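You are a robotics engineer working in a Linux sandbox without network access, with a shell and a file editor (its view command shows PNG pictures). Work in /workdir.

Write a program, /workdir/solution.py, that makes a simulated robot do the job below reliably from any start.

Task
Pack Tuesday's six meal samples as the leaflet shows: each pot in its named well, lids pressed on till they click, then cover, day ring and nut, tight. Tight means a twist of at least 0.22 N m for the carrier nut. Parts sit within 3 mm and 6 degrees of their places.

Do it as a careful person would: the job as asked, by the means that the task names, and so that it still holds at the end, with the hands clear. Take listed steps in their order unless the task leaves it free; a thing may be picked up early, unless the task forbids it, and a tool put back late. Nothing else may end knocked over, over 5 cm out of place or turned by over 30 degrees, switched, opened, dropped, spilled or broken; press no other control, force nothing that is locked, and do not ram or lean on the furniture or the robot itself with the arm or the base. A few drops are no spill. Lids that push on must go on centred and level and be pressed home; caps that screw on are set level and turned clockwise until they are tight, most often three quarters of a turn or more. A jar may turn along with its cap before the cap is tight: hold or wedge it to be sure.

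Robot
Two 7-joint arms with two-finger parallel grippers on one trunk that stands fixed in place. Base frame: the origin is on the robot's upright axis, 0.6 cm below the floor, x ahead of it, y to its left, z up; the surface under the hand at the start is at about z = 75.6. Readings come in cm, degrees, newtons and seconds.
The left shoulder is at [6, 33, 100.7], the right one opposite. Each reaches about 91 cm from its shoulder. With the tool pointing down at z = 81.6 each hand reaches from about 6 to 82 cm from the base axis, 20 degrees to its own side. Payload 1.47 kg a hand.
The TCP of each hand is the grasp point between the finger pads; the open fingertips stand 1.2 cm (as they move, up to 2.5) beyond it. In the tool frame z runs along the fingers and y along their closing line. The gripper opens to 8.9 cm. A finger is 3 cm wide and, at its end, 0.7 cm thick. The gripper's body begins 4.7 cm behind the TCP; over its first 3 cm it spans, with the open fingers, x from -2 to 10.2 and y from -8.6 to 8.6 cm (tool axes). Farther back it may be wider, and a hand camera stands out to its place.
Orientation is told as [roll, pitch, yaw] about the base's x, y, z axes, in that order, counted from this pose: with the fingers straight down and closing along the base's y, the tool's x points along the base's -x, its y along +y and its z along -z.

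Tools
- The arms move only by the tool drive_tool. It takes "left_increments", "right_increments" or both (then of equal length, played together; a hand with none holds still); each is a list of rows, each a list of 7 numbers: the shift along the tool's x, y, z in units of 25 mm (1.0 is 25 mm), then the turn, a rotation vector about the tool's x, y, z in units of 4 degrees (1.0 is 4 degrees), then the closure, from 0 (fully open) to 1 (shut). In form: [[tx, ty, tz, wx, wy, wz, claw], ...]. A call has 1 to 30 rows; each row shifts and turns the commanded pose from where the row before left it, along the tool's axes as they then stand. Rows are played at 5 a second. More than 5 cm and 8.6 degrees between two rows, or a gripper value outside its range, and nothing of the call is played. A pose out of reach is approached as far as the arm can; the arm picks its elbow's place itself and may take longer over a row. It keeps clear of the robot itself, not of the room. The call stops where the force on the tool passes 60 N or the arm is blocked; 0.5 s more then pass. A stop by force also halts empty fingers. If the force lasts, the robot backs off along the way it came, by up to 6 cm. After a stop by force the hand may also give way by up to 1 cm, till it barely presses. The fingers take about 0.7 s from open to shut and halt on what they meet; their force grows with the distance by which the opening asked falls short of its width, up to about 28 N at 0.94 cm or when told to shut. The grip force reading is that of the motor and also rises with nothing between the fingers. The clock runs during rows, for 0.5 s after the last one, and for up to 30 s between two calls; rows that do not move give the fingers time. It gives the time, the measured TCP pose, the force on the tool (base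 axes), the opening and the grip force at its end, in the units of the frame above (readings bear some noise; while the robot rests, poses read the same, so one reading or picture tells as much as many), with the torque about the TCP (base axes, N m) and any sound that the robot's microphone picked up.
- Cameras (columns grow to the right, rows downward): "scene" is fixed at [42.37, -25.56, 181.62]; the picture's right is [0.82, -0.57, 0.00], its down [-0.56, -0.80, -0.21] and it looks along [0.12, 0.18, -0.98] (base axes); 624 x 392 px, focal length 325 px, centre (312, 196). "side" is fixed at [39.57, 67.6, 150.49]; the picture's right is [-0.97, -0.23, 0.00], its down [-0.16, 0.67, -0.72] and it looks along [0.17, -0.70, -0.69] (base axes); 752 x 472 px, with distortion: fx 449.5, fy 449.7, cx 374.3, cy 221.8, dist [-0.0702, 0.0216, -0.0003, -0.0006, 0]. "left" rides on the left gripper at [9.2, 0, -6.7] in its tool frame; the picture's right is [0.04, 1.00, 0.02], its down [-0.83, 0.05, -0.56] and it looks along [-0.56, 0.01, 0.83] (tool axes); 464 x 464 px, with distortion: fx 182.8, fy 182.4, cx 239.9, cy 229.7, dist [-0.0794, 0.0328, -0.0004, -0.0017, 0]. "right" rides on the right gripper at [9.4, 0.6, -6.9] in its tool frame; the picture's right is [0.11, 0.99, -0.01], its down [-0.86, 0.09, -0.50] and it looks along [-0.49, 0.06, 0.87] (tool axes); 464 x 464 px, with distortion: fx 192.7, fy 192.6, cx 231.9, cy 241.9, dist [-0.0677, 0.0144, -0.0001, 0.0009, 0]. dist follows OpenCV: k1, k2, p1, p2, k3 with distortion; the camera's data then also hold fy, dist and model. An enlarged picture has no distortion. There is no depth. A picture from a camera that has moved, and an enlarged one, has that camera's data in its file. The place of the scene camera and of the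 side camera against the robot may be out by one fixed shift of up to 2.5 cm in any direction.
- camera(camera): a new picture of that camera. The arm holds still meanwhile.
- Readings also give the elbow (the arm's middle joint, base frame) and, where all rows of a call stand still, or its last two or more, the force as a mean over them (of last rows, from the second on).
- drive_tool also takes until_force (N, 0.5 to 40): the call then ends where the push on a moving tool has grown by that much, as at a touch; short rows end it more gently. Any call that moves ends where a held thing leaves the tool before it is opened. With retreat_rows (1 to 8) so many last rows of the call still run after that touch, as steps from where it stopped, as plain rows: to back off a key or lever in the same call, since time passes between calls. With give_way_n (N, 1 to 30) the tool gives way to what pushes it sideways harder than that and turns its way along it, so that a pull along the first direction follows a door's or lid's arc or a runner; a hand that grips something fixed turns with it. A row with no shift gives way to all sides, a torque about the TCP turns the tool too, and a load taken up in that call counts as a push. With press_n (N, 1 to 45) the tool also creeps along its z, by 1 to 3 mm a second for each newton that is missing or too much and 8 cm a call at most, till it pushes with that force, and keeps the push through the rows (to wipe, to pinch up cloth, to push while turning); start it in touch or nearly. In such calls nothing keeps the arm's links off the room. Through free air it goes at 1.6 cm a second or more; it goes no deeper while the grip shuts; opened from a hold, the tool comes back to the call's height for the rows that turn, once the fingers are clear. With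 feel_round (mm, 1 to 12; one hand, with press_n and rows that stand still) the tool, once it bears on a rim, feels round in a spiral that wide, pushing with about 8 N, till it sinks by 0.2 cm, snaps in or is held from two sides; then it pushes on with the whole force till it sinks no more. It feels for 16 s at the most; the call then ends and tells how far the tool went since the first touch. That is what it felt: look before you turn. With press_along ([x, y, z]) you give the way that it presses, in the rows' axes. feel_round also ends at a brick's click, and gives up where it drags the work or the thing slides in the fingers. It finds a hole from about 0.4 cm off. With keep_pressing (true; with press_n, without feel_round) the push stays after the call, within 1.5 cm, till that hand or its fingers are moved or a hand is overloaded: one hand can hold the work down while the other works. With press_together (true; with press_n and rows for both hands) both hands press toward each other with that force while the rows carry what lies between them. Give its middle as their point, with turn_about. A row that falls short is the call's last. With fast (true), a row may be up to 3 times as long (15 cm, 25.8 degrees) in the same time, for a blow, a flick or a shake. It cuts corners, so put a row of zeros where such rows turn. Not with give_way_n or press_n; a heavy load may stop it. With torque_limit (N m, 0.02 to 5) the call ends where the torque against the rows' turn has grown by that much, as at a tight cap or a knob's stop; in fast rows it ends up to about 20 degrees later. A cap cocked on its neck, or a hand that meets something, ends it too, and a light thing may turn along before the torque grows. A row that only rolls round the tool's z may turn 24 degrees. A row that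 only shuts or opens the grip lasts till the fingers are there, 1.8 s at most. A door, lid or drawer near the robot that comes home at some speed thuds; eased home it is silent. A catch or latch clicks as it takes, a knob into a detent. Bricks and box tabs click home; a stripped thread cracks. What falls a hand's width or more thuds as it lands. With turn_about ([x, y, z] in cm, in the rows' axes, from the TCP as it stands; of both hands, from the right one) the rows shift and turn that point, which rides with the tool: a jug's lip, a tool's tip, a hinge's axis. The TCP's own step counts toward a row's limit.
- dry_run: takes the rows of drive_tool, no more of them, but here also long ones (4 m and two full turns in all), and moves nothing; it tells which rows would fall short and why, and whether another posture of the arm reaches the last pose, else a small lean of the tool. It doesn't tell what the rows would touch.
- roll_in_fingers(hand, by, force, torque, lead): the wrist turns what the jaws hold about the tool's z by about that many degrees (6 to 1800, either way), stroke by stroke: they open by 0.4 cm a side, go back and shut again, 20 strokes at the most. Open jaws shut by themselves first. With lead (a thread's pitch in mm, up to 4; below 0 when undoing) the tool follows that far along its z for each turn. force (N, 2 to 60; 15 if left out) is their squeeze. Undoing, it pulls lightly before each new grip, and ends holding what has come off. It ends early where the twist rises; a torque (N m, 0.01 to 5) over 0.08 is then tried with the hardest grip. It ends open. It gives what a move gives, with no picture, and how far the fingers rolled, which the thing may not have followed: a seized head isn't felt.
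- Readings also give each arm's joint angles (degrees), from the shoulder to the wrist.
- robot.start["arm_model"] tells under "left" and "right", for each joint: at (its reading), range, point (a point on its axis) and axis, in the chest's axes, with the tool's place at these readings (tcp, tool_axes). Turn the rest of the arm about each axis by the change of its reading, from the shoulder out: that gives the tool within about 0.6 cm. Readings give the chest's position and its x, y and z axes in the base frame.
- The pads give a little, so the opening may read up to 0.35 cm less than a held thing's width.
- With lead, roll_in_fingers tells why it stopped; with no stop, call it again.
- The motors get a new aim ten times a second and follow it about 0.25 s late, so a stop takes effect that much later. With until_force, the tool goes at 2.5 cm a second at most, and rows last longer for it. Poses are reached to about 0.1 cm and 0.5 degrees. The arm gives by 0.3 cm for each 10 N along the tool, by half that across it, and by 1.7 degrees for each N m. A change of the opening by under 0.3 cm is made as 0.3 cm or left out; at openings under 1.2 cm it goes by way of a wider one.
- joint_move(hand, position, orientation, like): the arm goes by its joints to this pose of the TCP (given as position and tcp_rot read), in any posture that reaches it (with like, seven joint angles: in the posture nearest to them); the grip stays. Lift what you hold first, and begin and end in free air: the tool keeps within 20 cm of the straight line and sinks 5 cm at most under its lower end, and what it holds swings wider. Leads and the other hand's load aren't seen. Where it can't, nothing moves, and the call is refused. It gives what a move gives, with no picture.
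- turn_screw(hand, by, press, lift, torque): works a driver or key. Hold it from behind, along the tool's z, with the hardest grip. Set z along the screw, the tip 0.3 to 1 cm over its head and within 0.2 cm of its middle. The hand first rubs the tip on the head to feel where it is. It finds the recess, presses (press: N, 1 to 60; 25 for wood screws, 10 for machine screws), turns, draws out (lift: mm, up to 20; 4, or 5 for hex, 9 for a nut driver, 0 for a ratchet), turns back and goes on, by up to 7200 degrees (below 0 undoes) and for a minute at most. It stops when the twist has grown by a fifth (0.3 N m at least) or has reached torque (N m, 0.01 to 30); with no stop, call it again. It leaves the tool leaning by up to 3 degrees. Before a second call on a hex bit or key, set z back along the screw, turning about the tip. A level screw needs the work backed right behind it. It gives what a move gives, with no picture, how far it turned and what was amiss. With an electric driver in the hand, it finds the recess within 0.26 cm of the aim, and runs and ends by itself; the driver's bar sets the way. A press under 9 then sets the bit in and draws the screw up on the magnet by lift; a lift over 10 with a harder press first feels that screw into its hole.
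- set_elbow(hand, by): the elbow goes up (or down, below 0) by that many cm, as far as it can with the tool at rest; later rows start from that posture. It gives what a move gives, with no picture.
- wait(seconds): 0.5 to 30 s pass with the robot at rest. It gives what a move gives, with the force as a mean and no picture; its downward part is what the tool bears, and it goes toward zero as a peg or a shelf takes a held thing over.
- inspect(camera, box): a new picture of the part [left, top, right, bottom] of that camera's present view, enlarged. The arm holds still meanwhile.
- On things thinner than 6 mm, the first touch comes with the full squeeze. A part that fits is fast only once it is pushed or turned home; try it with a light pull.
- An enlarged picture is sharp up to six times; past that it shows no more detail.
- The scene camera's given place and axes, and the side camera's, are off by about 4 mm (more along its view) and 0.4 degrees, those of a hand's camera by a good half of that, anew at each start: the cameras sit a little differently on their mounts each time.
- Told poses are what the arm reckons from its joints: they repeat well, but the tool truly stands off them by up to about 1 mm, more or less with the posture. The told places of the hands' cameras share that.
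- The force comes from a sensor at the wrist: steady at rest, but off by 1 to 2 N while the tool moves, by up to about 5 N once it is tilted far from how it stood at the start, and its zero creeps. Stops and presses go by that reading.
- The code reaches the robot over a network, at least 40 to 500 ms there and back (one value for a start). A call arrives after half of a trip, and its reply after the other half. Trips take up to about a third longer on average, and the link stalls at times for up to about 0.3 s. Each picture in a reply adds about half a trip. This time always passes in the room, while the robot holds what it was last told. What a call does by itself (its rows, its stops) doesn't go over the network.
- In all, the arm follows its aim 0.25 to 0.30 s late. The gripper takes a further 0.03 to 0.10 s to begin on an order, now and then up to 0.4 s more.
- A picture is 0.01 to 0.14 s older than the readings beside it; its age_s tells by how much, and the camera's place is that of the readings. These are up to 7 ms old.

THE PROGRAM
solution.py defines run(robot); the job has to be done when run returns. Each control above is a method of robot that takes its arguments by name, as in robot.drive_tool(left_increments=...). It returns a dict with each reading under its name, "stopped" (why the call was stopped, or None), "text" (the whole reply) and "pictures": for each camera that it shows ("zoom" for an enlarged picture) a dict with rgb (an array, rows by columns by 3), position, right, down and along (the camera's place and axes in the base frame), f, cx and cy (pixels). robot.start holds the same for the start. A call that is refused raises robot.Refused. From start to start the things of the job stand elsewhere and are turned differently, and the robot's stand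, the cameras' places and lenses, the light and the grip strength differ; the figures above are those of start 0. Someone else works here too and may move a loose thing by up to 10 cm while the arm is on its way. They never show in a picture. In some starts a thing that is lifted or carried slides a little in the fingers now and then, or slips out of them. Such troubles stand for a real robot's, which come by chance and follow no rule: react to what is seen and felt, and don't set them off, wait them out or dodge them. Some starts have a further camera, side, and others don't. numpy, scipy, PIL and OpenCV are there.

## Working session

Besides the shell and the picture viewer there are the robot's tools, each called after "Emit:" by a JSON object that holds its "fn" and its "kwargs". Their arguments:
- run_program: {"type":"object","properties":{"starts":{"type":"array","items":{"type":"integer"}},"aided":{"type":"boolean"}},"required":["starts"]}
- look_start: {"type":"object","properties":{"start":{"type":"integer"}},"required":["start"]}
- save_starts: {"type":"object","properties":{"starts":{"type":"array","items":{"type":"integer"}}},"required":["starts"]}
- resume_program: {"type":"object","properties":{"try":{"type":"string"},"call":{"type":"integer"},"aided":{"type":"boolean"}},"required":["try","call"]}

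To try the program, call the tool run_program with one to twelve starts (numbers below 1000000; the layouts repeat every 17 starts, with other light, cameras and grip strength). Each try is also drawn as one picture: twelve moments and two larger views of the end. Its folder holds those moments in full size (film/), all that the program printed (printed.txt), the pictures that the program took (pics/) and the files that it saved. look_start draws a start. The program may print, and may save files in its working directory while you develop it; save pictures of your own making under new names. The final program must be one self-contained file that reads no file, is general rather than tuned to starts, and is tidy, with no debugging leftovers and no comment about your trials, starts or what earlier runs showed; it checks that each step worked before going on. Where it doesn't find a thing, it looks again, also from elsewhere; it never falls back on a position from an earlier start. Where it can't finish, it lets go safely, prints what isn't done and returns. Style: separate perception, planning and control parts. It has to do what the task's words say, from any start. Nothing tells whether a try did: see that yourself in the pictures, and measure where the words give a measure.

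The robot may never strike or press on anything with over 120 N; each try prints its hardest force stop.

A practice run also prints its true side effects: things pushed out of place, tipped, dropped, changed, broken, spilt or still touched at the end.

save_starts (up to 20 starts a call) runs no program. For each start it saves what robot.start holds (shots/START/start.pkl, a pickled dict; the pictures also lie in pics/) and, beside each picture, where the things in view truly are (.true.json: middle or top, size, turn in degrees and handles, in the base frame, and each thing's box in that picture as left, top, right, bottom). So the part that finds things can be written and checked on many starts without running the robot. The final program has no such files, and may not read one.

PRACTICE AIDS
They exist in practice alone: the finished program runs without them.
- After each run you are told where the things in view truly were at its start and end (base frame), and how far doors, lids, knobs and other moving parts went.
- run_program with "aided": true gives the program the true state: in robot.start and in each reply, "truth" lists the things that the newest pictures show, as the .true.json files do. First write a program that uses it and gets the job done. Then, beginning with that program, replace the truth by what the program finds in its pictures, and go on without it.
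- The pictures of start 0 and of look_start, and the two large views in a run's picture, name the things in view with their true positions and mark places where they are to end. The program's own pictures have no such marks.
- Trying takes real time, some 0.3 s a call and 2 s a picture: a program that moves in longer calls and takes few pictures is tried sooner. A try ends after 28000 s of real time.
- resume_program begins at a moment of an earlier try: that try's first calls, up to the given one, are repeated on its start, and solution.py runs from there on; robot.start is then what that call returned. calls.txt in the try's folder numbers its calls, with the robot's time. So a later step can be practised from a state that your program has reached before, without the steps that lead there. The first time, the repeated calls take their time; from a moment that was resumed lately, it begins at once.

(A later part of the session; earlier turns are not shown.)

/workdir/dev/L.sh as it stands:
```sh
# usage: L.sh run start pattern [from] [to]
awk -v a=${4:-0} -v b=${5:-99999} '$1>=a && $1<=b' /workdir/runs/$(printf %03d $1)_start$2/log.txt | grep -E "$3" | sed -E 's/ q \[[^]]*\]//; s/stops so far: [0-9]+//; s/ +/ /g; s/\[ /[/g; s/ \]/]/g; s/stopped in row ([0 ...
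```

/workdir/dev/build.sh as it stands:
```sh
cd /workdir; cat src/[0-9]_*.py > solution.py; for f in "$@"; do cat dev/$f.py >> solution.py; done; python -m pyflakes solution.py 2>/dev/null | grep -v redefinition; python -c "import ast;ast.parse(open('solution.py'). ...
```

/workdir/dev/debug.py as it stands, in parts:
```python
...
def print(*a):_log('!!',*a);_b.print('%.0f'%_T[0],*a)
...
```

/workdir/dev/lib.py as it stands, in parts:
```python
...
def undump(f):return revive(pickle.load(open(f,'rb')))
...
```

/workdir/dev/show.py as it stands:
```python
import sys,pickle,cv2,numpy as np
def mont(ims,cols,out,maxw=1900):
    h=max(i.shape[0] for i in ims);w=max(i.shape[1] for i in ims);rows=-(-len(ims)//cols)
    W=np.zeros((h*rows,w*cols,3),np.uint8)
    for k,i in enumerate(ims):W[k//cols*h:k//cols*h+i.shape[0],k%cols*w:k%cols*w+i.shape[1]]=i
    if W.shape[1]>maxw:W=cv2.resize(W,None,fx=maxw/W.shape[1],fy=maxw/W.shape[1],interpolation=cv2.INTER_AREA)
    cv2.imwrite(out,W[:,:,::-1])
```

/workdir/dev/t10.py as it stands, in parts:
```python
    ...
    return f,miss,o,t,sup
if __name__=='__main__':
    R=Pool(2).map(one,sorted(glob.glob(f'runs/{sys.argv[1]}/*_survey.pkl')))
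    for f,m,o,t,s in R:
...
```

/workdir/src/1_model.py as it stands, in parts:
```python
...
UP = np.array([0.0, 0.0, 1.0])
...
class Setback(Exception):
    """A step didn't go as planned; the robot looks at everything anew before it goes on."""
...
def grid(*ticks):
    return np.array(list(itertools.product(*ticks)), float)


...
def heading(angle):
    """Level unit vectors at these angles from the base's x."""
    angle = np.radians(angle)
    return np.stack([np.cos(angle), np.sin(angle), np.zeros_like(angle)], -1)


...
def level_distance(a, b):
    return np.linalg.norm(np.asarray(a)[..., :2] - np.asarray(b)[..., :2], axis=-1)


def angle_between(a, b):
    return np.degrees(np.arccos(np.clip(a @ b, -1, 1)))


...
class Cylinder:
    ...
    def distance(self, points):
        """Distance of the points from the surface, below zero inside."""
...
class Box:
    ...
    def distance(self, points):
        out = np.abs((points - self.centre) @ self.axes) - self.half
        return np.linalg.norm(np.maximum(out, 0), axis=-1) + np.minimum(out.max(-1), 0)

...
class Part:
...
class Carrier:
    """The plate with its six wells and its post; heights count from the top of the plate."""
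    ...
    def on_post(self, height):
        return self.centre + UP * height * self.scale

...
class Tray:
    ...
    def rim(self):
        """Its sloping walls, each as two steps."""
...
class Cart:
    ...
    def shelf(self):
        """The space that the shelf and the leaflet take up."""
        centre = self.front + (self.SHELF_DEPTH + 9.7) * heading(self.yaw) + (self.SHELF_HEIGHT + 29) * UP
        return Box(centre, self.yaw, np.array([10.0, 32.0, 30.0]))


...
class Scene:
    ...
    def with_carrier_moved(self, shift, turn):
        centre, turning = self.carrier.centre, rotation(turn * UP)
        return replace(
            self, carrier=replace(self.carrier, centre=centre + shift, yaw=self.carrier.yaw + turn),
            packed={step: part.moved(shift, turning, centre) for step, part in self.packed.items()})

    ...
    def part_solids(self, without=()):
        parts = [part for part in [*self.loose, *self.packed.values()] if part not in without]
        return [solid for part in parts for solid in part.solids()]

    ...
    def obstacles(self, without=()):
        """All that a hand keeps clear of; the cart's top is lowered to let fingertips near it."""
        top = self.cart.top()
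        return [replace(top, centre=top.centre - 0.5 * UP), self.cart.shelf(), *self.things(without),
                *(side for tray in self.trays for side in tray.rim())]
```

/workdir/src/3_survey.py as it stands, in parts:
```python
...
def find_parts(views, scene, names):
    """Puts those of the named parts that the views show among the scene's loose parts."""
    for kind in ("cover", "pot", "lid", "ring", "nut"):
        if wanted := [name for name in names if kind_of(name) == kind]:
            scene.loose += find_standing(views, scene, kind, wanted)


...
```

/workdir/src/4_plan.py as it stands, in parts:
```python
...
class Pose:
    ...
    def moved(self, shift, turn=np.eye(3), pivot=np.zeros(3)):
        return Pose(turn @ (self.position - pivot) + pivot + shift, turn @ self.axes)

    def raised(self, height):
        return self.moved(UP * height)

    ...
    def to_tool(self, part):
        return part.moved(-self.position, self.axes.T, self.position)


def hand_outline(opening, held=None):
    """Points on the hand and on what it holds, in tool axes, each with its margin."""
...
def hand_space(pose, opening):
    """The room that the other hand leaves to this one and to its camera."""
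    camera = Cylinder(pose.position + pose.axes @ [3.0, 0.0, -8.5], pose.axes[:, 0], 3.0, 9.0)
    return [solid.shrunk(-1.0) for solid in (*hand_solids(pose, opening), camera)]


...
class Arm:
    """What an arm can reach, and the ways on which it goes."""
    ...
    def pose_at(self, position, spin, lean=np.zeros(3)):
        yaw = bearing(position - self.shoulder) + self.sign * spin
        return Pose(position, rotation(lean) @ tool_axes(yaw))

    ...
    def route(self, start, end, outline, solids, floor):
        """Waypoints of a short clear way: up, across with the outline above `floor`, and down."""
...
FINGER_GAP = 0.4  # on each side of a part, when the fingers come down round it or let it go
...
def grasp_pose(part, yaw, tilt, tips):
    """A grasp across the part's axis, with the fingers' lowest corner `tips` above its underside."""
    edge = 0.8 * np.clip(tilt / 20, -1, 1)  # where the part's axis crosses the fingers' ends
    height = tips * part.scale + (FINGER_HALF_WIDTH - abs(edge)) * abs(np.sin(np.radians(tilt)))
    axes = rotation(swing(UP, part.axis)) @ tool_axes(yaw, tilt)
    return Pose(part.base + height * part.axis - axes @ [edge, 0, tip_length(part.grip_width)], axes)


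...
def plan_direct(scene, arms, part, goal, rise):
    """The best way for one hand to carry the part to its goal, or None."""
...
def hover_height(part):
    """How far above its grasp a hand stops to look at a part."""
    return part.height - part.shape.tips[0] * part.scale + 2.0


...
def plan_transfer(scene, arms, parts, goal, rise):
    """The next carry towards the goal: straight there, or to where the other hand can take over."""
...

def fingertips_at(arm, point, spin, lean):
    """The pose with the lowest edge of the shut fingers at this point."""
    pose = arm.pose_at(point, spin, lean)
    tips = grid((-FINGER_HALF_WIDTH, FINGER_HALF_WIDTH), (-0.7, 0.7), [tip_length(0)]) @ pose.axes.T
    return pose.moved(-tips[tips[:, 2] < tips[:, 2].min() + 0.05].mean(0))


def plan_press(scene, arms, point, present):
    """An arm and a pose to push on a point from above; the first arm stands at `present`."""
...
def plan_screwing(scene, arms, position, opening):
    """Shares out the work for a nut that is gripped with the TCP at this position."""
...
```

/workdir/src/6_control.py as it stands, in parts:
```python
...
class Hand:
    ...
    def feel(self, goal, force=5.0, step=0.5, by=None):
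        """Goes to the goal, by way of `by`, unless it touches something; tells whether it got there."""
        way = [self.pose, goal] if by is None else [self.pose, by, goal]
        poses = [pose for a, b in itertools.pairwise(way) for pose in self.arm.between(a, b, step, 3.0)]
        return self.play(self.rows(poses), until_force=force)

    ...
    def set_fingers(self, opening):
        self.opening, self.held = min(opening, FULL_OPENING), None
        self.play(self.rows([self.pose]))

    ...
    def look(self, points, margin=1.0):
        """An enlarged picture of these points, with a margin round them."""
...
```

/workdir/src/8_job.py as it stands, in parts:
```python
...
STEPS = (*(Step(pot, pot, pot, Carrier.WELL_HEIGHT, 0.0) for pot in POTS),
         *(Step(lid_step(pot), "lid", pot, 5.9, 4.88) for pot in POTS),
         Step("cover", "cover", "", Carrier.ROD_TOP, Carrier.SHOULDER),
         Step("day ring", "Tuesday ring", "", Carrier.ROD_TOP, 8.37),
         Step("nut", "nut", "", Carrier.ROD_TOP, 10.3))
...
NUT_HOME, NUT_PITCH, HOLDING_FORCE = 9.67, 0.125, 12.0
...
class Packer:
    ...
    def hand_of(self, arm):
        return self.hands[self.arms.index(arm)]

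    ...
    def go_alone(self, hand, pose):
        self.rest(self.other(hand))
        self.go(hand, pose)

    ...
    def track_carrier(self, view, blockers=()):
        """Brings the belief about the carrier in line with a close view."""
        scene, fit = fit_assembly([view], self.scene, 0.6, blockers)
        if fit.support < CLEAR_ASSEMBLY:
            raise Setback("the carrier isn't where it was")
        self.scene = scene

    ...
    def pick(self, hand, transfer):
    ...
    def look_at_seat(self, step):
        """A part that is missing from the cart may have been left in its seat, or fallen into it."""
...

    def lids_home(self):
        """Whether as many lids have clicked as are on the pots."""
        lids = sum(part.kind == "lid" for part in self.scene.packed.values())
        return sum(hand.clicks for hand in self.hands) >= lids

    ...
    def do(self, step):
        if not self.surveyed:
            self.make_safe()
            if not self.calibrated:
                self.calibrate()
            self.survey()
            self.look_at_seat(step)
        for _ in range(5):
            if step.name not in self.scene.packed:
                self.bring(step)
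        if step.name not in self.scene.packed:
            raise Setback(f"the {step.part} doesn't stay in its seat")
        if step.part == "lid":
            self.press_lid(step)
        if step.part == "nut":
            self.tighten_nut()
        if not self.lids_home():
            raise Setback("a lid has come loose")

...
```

Emit:
{"fn": "run_program", "kwargs": {"starts": [1,4,15], "aided": true}}

```text
start 1: the program ran to its end; ended at 97 s after 42 calls; force stops 0; side effects: none; picture: runs/021_start1/film.png
truly, at the start (base frame, cm): sample carrier middle [57.4, 19.5, 80.0], turned -73.0 degrees; soup sample pot middle [50.1, 1.3, 77.4], turned -102.0 degrees; stew sample pot middle [50.7, -6.5, 77.4], turned -3.0 degrees; peas sample pot middle [47.4, 43.9, 77.4], turned -148.0 degrees; mash sample pot middle [50.8, -14.1, 77.4], turned 36.0 degrees; carrots sample pot middle [49.0, 33.3, 77.4], turned 83.0 degrees; berries sample pot middle [49.1, 50.5, 77.4], turned -39.0 degrees; carrier cover middle [59.6, 43.7, 75.6], turned -35.0 degrees; tuesday ring middle [61.3, -5.5, 75.3], turned 168.0 degrees; sample lid middle [42.4, 33.2, 75.5], turned 136.0 degrees; sample lid middle [39.8, 50.8, 75.5], turned 106.0 degrees; sample lid middle [41.1, 40.8, 75.5], turned -74.0 degrees; sample lid middle [43.4, -14.9, 75.5], turned 3.0 degrees; sample lid middle [42.5, 1.8, 75.5], turned 146.0 degrees; sample lid middle [42.3, -6.3, 75.5], turned -116.0 degrees; carrier nut middle [66.9, 0.6, 75.6], turned 176.0 degrees
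truly, at the end (base frame, cm): sample carrier middle [57.4, 19.5, 80.0], turned -73.0 degrees; soup sample pot middle [50.1, 1.3, 77.4], turned -102.0 degrees; stew sample pot middle [50.7, -6.5, 77.4], turned -3.0 degrees; peas sample pot middle [47.4, 43.9, 77.4], turned -148.0 degrees; mash sample pot middle [50.8, -14.1, 77.4], turned 36.0 degrees; carrots sample pot middle [49.0, 33.3, 77.4], turned 83.0 degrees; berries sample pot middle [49.1, 50.5, 77.4], turned -39.0 degrees; carrier cover middle [59.6, 43.7, 75.6], turned -35.0 degrees; tuesday ring middle [61.3, -5.5, 75.3], turned 168.0 degrees; sample lid middle [42.4, 33.2, 75.5], turned 136.0 degrees; sample lid middle [39.8, 50.8, 75.5], turned 106.0 degrees; sample lid middle [41.1, 40.8, 75.5], turned -74.0 degrees; sample lid middle [43.4, -14.9, 75.5], turned 3.0 degrees; sample lid middle [42.5, 1.8, 75.5], turned 146.0 degrees; sample lid middle [42.3, -6.3, 75.5], turned -116.0 degrees; carrier nut middle [66.9, 0.6, 75.6], turned 176.0 degrees
91 the right hand fell short of its aim

start 4: the program ran to its end; ended at 144 s after 60 calls; force stops 0; side effects: none; picture: runs/021_start4/film.png
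truly, at the start (base frame, cm): sample carrier middle [64.9, 6.5, 81.2], turned -86.0 degrees; soup sample pot middle [60.9, -21.1, 78.4], turned 126.0 degrees; stew sample pot middle [62.0, -29.9, 78.4], turned 34.0 degrees; peas sample pot middle [64.7, 39.1, 78.4], turned 1.0 degrees; mash sample pot middle [64.5, 22.9, 78.4], turned 118.0 degrees; carrots sample pot middle [62.0, -13.2, 78.4], turned 123.0 degrees; berries sample pot middle [63.8, 31.3, 78.4], turned -74.0 degrees; carrier cover middle [76.4, 27.0, 76.4], turned -47.0 degrees; tuesday ring middle [69.1, -19.2, 76.1], turned -131.0 degrees; sample lid middle [56.3, 26.1, 76.3], turned -68.0 degrees; sample lid middle [55.9, 41.2, 76.3], turned -159.0 degrees; sample lid middle [55.7, 33.9, 76.3], turned -178.0 degrees; sample lid middle [53.6, -29.3, 76.3], turned 57.0 degrees; sample lid middle [50.6, -10.0, 76.3], turned 106.0 degrees; sample lid middle [51.5, -19.1, 76.3], turned -11.0 degrees; carrier nut middle [77.0, -18.0, 76.4], turned -104.0 degrees
truly, at the end (base frame, cm): sample carrier middle [58.7, 5.4, 81.2], turned -87.0 degrees; soup sample pot middle [60.9, -21.1, 78.4], turned 126.0 degrees; stew sample pot middle [62.0, -29.9, 78.4], turned 34.0 degrees; peas sample pot middle [64.7, 39.1, 78.4], turned 1.0 degrees; mash sample pot middle [64.5, 22.9, 78.4], turned 118.0 degrees; carrots sample pot middle [62.0, -13.2, 78.4], turned 123.0 degrees; berries sample pot middle [63.8, 31.3, 78.4], turned -74.0 degrees; carrier cover middle [76.4, 27.0, 76.4], turned -47.0 degrees; tuesday ring middle [69.1, -19.2, 76.1], turned -131.0 degrees; sample lid middle [56.3, 26.1, 76.3], turned -68.0 degrees; sample lid middle [55.9, 41.2, 76.3], turned -159.0 degrees; sample lid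 middle [55.7, 33.9, 76.3], turned -178.0 degrees; sample lid middle [53.6, -29.3, 76.3], turned 57.0 degrees; sample lid middle [50.6, -10.0, 76.3], turned 106.0 degrees; sample lid middle [51.5, -19.1, 76.3], turned -11.0 degrees; carrier nut middle [77.0, -18.0, 76.4], turned -104.0 degrees
40 Setback: the views of the carrier don't agree.
136 the right hand fell short of its aim

start 15: the program ran to its end; ended at 135 s after 57 calls; force stops 0; side effects: none; picture: runs/021_start15/film.png
truly, at the start (base frame, cm): sample carrier middle [66.0, 10.1, 80.4], turned -106.0 degrees; soup sample pot middle [62.9, -17.3, 77.9], turned 99.0 degrees; stew sample pot middle [57.4, 34.2, 77.9], turned -174.0 degrees; peas sample pot middle [61.4, 39.7, 77.9], turned 133.0 degrees; mash sample pot middle [56.3, 27.8, 77.9], turned -176.0 degrees; carrots sample pot middle [65.0, -25.0, 77.9], turned -15.0 degrees; berries sample pot middle [59.5, -10.3, 77.9], turned -122.0 degrees; carrier cover middle [70.3, 32.6, 76.2], turned -7.0 degrees; tuesday ring middle [69.8, -15.1, 75.9], turned 112.0 degrees; sample lid middle [49.7, 27.2, 76.0], turned 146.0 degrees; sample lid middle [49.8, 42.4, 76.0], turned 76.0 degrees; sample lid middle [50.3, 35.3, 76.0], turned -158.0 degrees; sample lid middle [56.7, -25.4, 76.0], turned 116.0 degrees; sample lid middle [51.3, -11.9, 76.0], turned 107.0 degrees; sample lid middle [55.5, -18.7, 76.0], turned 75.0 degrees; carrier nut middle [74.8, -10.0, 76.2], turned 177.0 degrees
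truly, at the end (base frame, cm): sample carrier middle [71.3, 8.9, 80.4], turned -106.0 degrees; soup sample pot middle [62.9, -17.3, 77.9], turned 99.0 degrees; stew sample pot middle [57.4, 34.2, 77.9], turned -174.0 degrees; peas sample pot middle [61.4, 39.7, 77.9], turned 133.0 degrees; mash sample pot middle [56.3, 27.8, 77.9], turned -176.0 degrees; carrots sample pot middle [65.0, -25.0, 77.9], turned -15.0 degrees; berries sample pot middle [59.5, -10.3, 77.9], turned -122.0 degrees; carrier cover middle [70.3, 32.6, 76.2], turned -7.0 degrees; tuesday ring middle [69.8, -15.1, 75.9], turned 112.0 degrees; sample lid middle [49.7, 27.2, 76.0], turned 146.0 degrees; sample lid middle [49.8, 42.4, 76.0], turned 76.0 degrees; sample lid middle [50.3, 35.3, 76.0], turned -158.0 degrees; sample lid middle [56.7, -25.4, 76.0], turned 116.0 degrees; sample lid middle [51.3, -11.9, 76.0], turned 107.0 degrees; sample lid middle [55.5, -18.7, 76.0], turned 75.0 degrees; carrier nut middle [74.8, -10.0, 76.2], turned 177.0 degrees
38 Setback: the views of the carrier don't agree.
112 the left hand fell short of its aim
133 the right hand fell short of its aim
134 the right hand fell short of its aim
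135 the right hand fell short of its aim
```

```bash
cd /workdir && for s in 1 4 15; do bash dev/L.sh 21 $s 'CAL|ASM|!!' | sed 's/track_carrier<run//'; done
```

```text
 18 38 CAL [57.47 19.36 75.44] 46.5 0.924 [0.24 0.28 0.18 -0. -0.06 0.35] sup 0.88
 29 63 CAL [57.42 19.52 75.45] 46.8 0.925 [-0.13 -0.25 -0.08 -0.23 0.46 0.01] sup 0.87
 32 73 ASM  [0.05 -0.06 0.09 -0.23] sup 0.87 212 [57.47 19.46 75.45] 46.6
 34 76 ASM  [0.07 -0.09 0.1 -0.11] sup 0.92 102 [57.54 19.37 75.45] 46.5
 36 80 ASM  [-0.03 0.06 -0.02 -0.09] sup 0.77 79 [57.51 19.43 75.45] 46.4
 38 91 !! the right hand fell short of its aim
 40 93 ASM  [-0.1 0.01 -0.01 0.39] sup 0.87 68 [57.41 19.45 75.45] 46.8
 42 97 ASM  [0.02 0.08 -0.11 0.08] sup 0.88 215 [57.42 19.53 75.45] 46.9
 18 40 CAL [64.91 6.34 76.2] 33.4 1.008 [-0.06 0.13 -0.32 -0.09 -0.02 0.03] sup 0.61
 18 40 !! Setback: the views of the carrier don't agree.
 36 80 CAL [58.74 5.28 76.22] 32.8 1.001 [-0.06 0.12 -0.1 -0.05 0.01 0.03] sup 0.93
 47 106 CAL [58.75 5.32 76.21] 33.0 1.000 [0.11 -0.14 -0.23 -0.12 0.11 -0.04] sup 0.92
 50 116 ASM  [-0.01 -0.01 0.05 -0.25] sup 0.91 164 [58.74 5.31 76.21] 32.8
 52 120 ASM  [-0.01 -0.06 0.03 -0.02] sup 0.96 94 [58.73 5.25 76.21] 32.8
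 54 124 ASM  [0. 0.03 0.01 -0.05] sup 0.89 72 [58.74 5.28 76.21] 32.7
 56 136 !! the right hand fell short of its aim
 58 139 ASM  [0.04 0.08 -0.01 0.3] sup 0.95 59 [58.78 5.37 76.21] 33.0
 60 143 ASM  [-0.02 -0.04 0.03 -0.] sup 0.90 164 [58.76 5.33 76.21] 33.0
 18 38 CAL [65.68 10.28 77.22] 14.5 0.858 [-0.14 0.66 -0.23 -0.21 0.46 -0.19] sup 0.59
 18 38 !! Setback: the views of the carrier don't agree.
 36 76 CAL [71.32 9.04 75.88] 14.1 0.881 [0.01 -0.16 0.14 -0.71 -0.14 -0.11] sup 0.88
 47 100 CAL [71.3 8.89 75.89] 13.7 0.883 [0.17 -0.03 -0.13 -0.09 -0.27 -0.06] sup 0.91
 49 112 !! the left hand fell short of its aim
 51 115 ASM  [0.05 0.14 -0.03 0.36] sup 0.81 145 [71.35 9.03 75.89] 14.0
 53 120 ASM  [0.02 -0.03 -0.01 -0.16] sup 0.91 74 [71.37 9. 75.89] 13.9
 55 133 !! the right hand fell short of its aim
 56 134 !! the right hand fell short of its aim
 57 135 !! the right hand fell short of its aim
```

```bash
cd /workdir && cat > dev/sim.py <<'E'
# offline: plans the whole job on recorded scenes, optionally with things moved
from lib import *
from multiprocessing import Pool
def scenes():
    o={}
    for d in sorted(glob.glob('runs/0[12]*')):
        fs=sorted(glob.glob(d+'/*_survey.pkl'))
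        if fs and len(undump(fs[0])[2])==17:o[int(d.split('start')[1])%17]=fs[0]
    R={}
    for k,f in sorted(o.items()):
        V,sc,n=undump(f);find_parts(V,sc,n);R[k]=sc
    return R
def plain(o):
    if isinstance(o,(list,tuple)):return type(o)(map(plain,o))
    if isinstance(o,dict):return {k:plain(v) for k,v in o.items()}
    if type(o).__name__ in('Part','Scene','Carrier','Cart','Tray'):return dict(_cls=type(o).__name__,**plain(vars(o)))
    return o
if not os.path.exists('dev/scenes.pkl'):pickle.dump(plain(scenes()),open('dev/scenes.pkl','wb'))
def job(sc):
    arms=[Arm('left'),Arm('right')];at={a:a.rest for a in arms};bad=[];costs=[];floor=sc.carrier.table+6.5*sc.carrier.scale+1.6
    def go(a,p,w,held=None,alone=True):
        b=arms[1-arms.index(a)]
        if alone and at[b] is not b.rest:go(b,b.rest,5,alone=False)
        a.route(at[a],p,hand_outline(w,held),[*sc.obstacles(),*hand_space(at[b],5)],floor);at[a]=p
    for st in STEPS:
        goal=st.goal(sc);rise=(st.entry-st.seat)*goal.scale+2;parts=sorted((p for p in sc.loose if p.name==st.part),key=lambda p:level_distance(p.base,goal.base));part=parts[0]
        try:
            t=plan_transfer(sc,arms,parts,goal,rise);part=t.part;w=part.grip_width;costs.append(t.cost)
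            if t.goal is not goal:bad.append('(relay %s)'%st.name)
            go(t.arm,t.pick.raised(hover_height(part)),w+.8);sc.loose.remove(part);go(t.arm,t.place.raised(rise),w,t.pick.to_tool(part));at[t.arm]=t.place.raised(hover_height(part))
        except Setback as e:bad.append(st.name+': '+str(e)[:25]);at.update({a:a.rest for a in arms})
        if part in sc.loose:sc.loose.remove(part)
        sc.packed[st.name]=goal
        try:
            if st.part=='lid':
                o=sorted(arms,key=lambda a:level_distance(at[a].position,goal.base));a,p=plan_press(sc,o,goal.top,at[o[0]]);go(a,p.raised(1.8),0)
                if angle_between(p.axes[:,2],-UP)>17:bad.append('(lean %.0f)'%angle_between(p.axes[:,2],-UP))
            if st.part=='nut':
                pos=grasp_pose(goal,0,0,.55).position;p=plan_screwing(sc,arms,pos,4.6);go(p.turner,p.turner.pose_at(pos,np.mean(p.spins)).raised(3.5),4.6);go(p.holder,p.hold.moved(-7*p.hold.axes[:,2]),0,alone=False)
        except Setback as e:bad.append(st.name+': '+str(e)[:25])
    return bad,costs
def depth(sc,p):return (p-sc.cart.front)@heading(sc.cart.yaw)
def shifted(a):
    k,dx=a;sc=undump('dev/scenes.pkl')[k];sc=sc.with_carrier_moved(dx*heading(sc.cart.yaw),0);b,c=job(sc)
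    return '%d +%d k%.2f at %s depth %.1f maxcost %.1f %s'%(k,dx,sc.carrier.scale,sc.carrier.centre[:2].round(),depth(sc,sc.carrier.centre),max(c),b if len(b)<4 else (len(b),b[0]))
if __name__=='__main__':
    for r in Pool(2).map(shifted,[(k,int(d)) for d in sys.argv[1:] for k in undump('dev/scenes.pkl')]):print(r)
E
time python dev/sim.py 0 6
```

```text
Still running in the background as job /tmp/bash_jobs.1000/5775ec47d7d1 (pid 6252).
```

```bash
cat /tmp/bash_jobs.1000/5775ec47d7d1/stdout | cut -c1-200; tail -4 /tmp/bash_jobs.1000/5775ec47d7d1/stderr
```

```text
0 +0 k1.00 at [62. -3.] depth 17.4 maxcost 3.0 []
1 +0 k0.93 at [57. 19.] depth 23.6 maxcost 2.6 ['(lean 24)']
2 +0 k0.93 at [47. 13.] depth 14.9 maxcost 2.4 []
3 +0 k1.01 at [56.  2.] depth 17.0 maxcost 2.9 []
4 +0 k1.00 at [65.  6.] depth 17.0 maxcost 2.6 []
5 +0 k1.00 at [47.  8.] depth 16.1 maxcost 2.8 []
6 +0 k1.02 at [56.  1.] depth 19.7 maxcost 2.9 []
7 +0 k1.02 at [63. 15.] depth 19.1 maxcost 2.2 []
8 +0 k1.00 at [54.  4.] depth 19.1 maxcost 3.1 []
9 +0 k0.98 at [66. 12.] depth 18.5 maxcost 1.6 []
10 +0 k0.88 at [55.  9.] depth 18.8 maxcost 2.6 []
11 +0 k1.00 at [63. 12.] depth 18.0 maxcost 2.6 []
12 +0 k0.88 at [57. 16.] depth 17.3 maxcost 2.6 []
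13 +0 k0.89 at [49. -3.] depth 15.5 maxcost 2.6 []
14 +0 k0.98 at [55.  2.] depth 16.8 maxcost 2.8 []
15 +0 k0.88 at [66. 10.] depth 21.2 maxcost 2.8 []
16 +0 k0.99 at [47. 10.] depth 19.1 maxcost 2.4 []
0 +6 k1.00 at [68. -3.] depth 23.4 maxcost 3.8 ['(lean 24)']
1 +6 k0.93 at [63. 20.] depth 29.6 maxcost 3.2 (8, 'peas: no hand can bring the pea')
2 +6 k0.93 at [53. 13.] depth 20.9 maxcost 2.3 []
3 +6 k1.01 at [62.  2.] depth 23.0 maxcost 2.9 ['(lean 24)']
4 +6 k1.00 at [71.  6.] depth 23.0 maxcost 4.8 ['(lean 24)', "nut: the hands can't both get "]
5 +6 k1.00 at [53.  9.] depth 22.1 maxcost 2.8 []
6 +6 k1.02 at [62.  1.] depth 25.7 maxcost 3.3 ['(lean 32)', '(lean 32)']
7 +6 k1.02 at [69. 15.] depth 25.1 maxcost 5.0 ['(lean 32)', '(lean 32)']
8 +6 k1.00 at [60.  4.] depth 25.1 maxcost 3.3 ['lid on the mash: no hand can bring the lid', '(lean 32)']
9 +6 k0.98 at [72. 12.] depth 24.5 maxcost 2.9 ['(lean 32)', '(lean 24)']
10 +6 k0.88 at [61.  9.] depth 24.8 maxcost 2.8 ['(lean 24)']
11 +6 k1.00 at [69. 12.] depth 24.0 maxcost 2.8 ['(lean 24)', '(lean 24)']
12 +6 k0.88 at [63. 16.] depth 23.3 maxcost 2.6 []
13 +6 k0.89 at [55. -4.] depth 21.5 maxcost 2.7 []
14 +6 k0.98 at [61.  2.] depth 22.8 maxcost 2.8 []
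15 +6 k0.88 at [72. 10.] depth 27.2 maxcost 3.2 (4, 'stew: no hand can bring the ste')
16 +6 k0.99 at [53. 10.] depth 25.1 maxcost 4.1 ['(lean 24)', '(lean 32)']

real	13m46.280s
user	23m2.315s
sys	0m2.048s
```

```bash
cd /workdir && dev/E <<'E'
sub(4,'''def fingertips_at(''','''def plan_carrier_shift(scene):
    """A short free slide for a carrier that stands too far off or too near the shelf; or None."""
    carrier, cart = scene.carrier, scene.cart

    def excess(centre):
        return np.maximum((centre - cart.front) @ heading(cart.yaw) - 24.0, centre[..., 0] - 67.5)

    shifts = grid(np.arange(-4.5, 0.1, 0.5), np.arange(-3, 3.1, 0.25), [0.0])
    shifts = shifts[np.linalg.norm(shifts, axis=1) < 4.6]
    way = carrier.on_post(-0.5) + shifts * np.linspace(0.25, 1, 4)[:, None, None]
    solids = [side for tray in scene.trays for side in tray.rim()]
    solids += scene.part_solids(scene.packed.values())
    room = np.min([solid.distance(way).min(0) for solid in [cart.shelf(), *solids]], 0)
    costs = (3 * np.maximum(excess(carrier.centre + shifts) + 2.5, 0) + np.linalg.norm(shifts, axis=1)
             + 30 * np.maximum(Carrier.PLATE_RADIUS * carrier.scale + 0.2 - room, 0))
    shift = shifts[costs.argmin()]
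    return shift if excess(carrier.centre) > 0 and shift[0] < -1 else None


def fingertips_at(''')
sub(8,'''    def lids_home(self):''','''    def draw_carrier_near(self):
        """Slides the carrier by its post, if it has been pushed to where the hands can't work on it."""
        carrier, shift = self.scene.carrier, plan_carrier_shift(self.scene)
        knob = Part("post", "nut", carrier.scale, carrier.on_post(NUT_HOME))
        if shift is None or not (transfer := plan_direct(self.scene, self.arms, knob, knob, 3.5)):
            return
        hand = self.hand_of(transfer.arm)
        opening = hand.opening = knob.grip_width + 2 * FINGER_GAP
        self.go_alone(hand, transfer.pick.raised(3.5))
        self.track_carrier(hand.look(knob.base, 9.0))
        if not hand.feel(transfer.pick.moved(self.scene.carrier.centre - carrier.centre)):
            raise Setback("the fingers met something on their way down to the post")
        hand.set_fingers(0.0)
        start = hand.pose.position
        hand.feel(hand.pose.moved(shift), 15.0, 0.3)
        self.scene = self.scene.with_carrier_moved((hand.pose.position - start) * [1, 1, 0], 0.0)
        hand.set_fingers(opening)
        hand.shift(3.5 * UP)
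        self.track_carrier(hand.look(knob.base + shift, 9.0))

    def lids_home(self):''')
sub(8,'''            self.look_at_seat(step)
''','''            self.look_at_seat(step)
            self.draw_carrier_near()
''')
E
bash dev/build.sh debug
```

```text
(no output)
```

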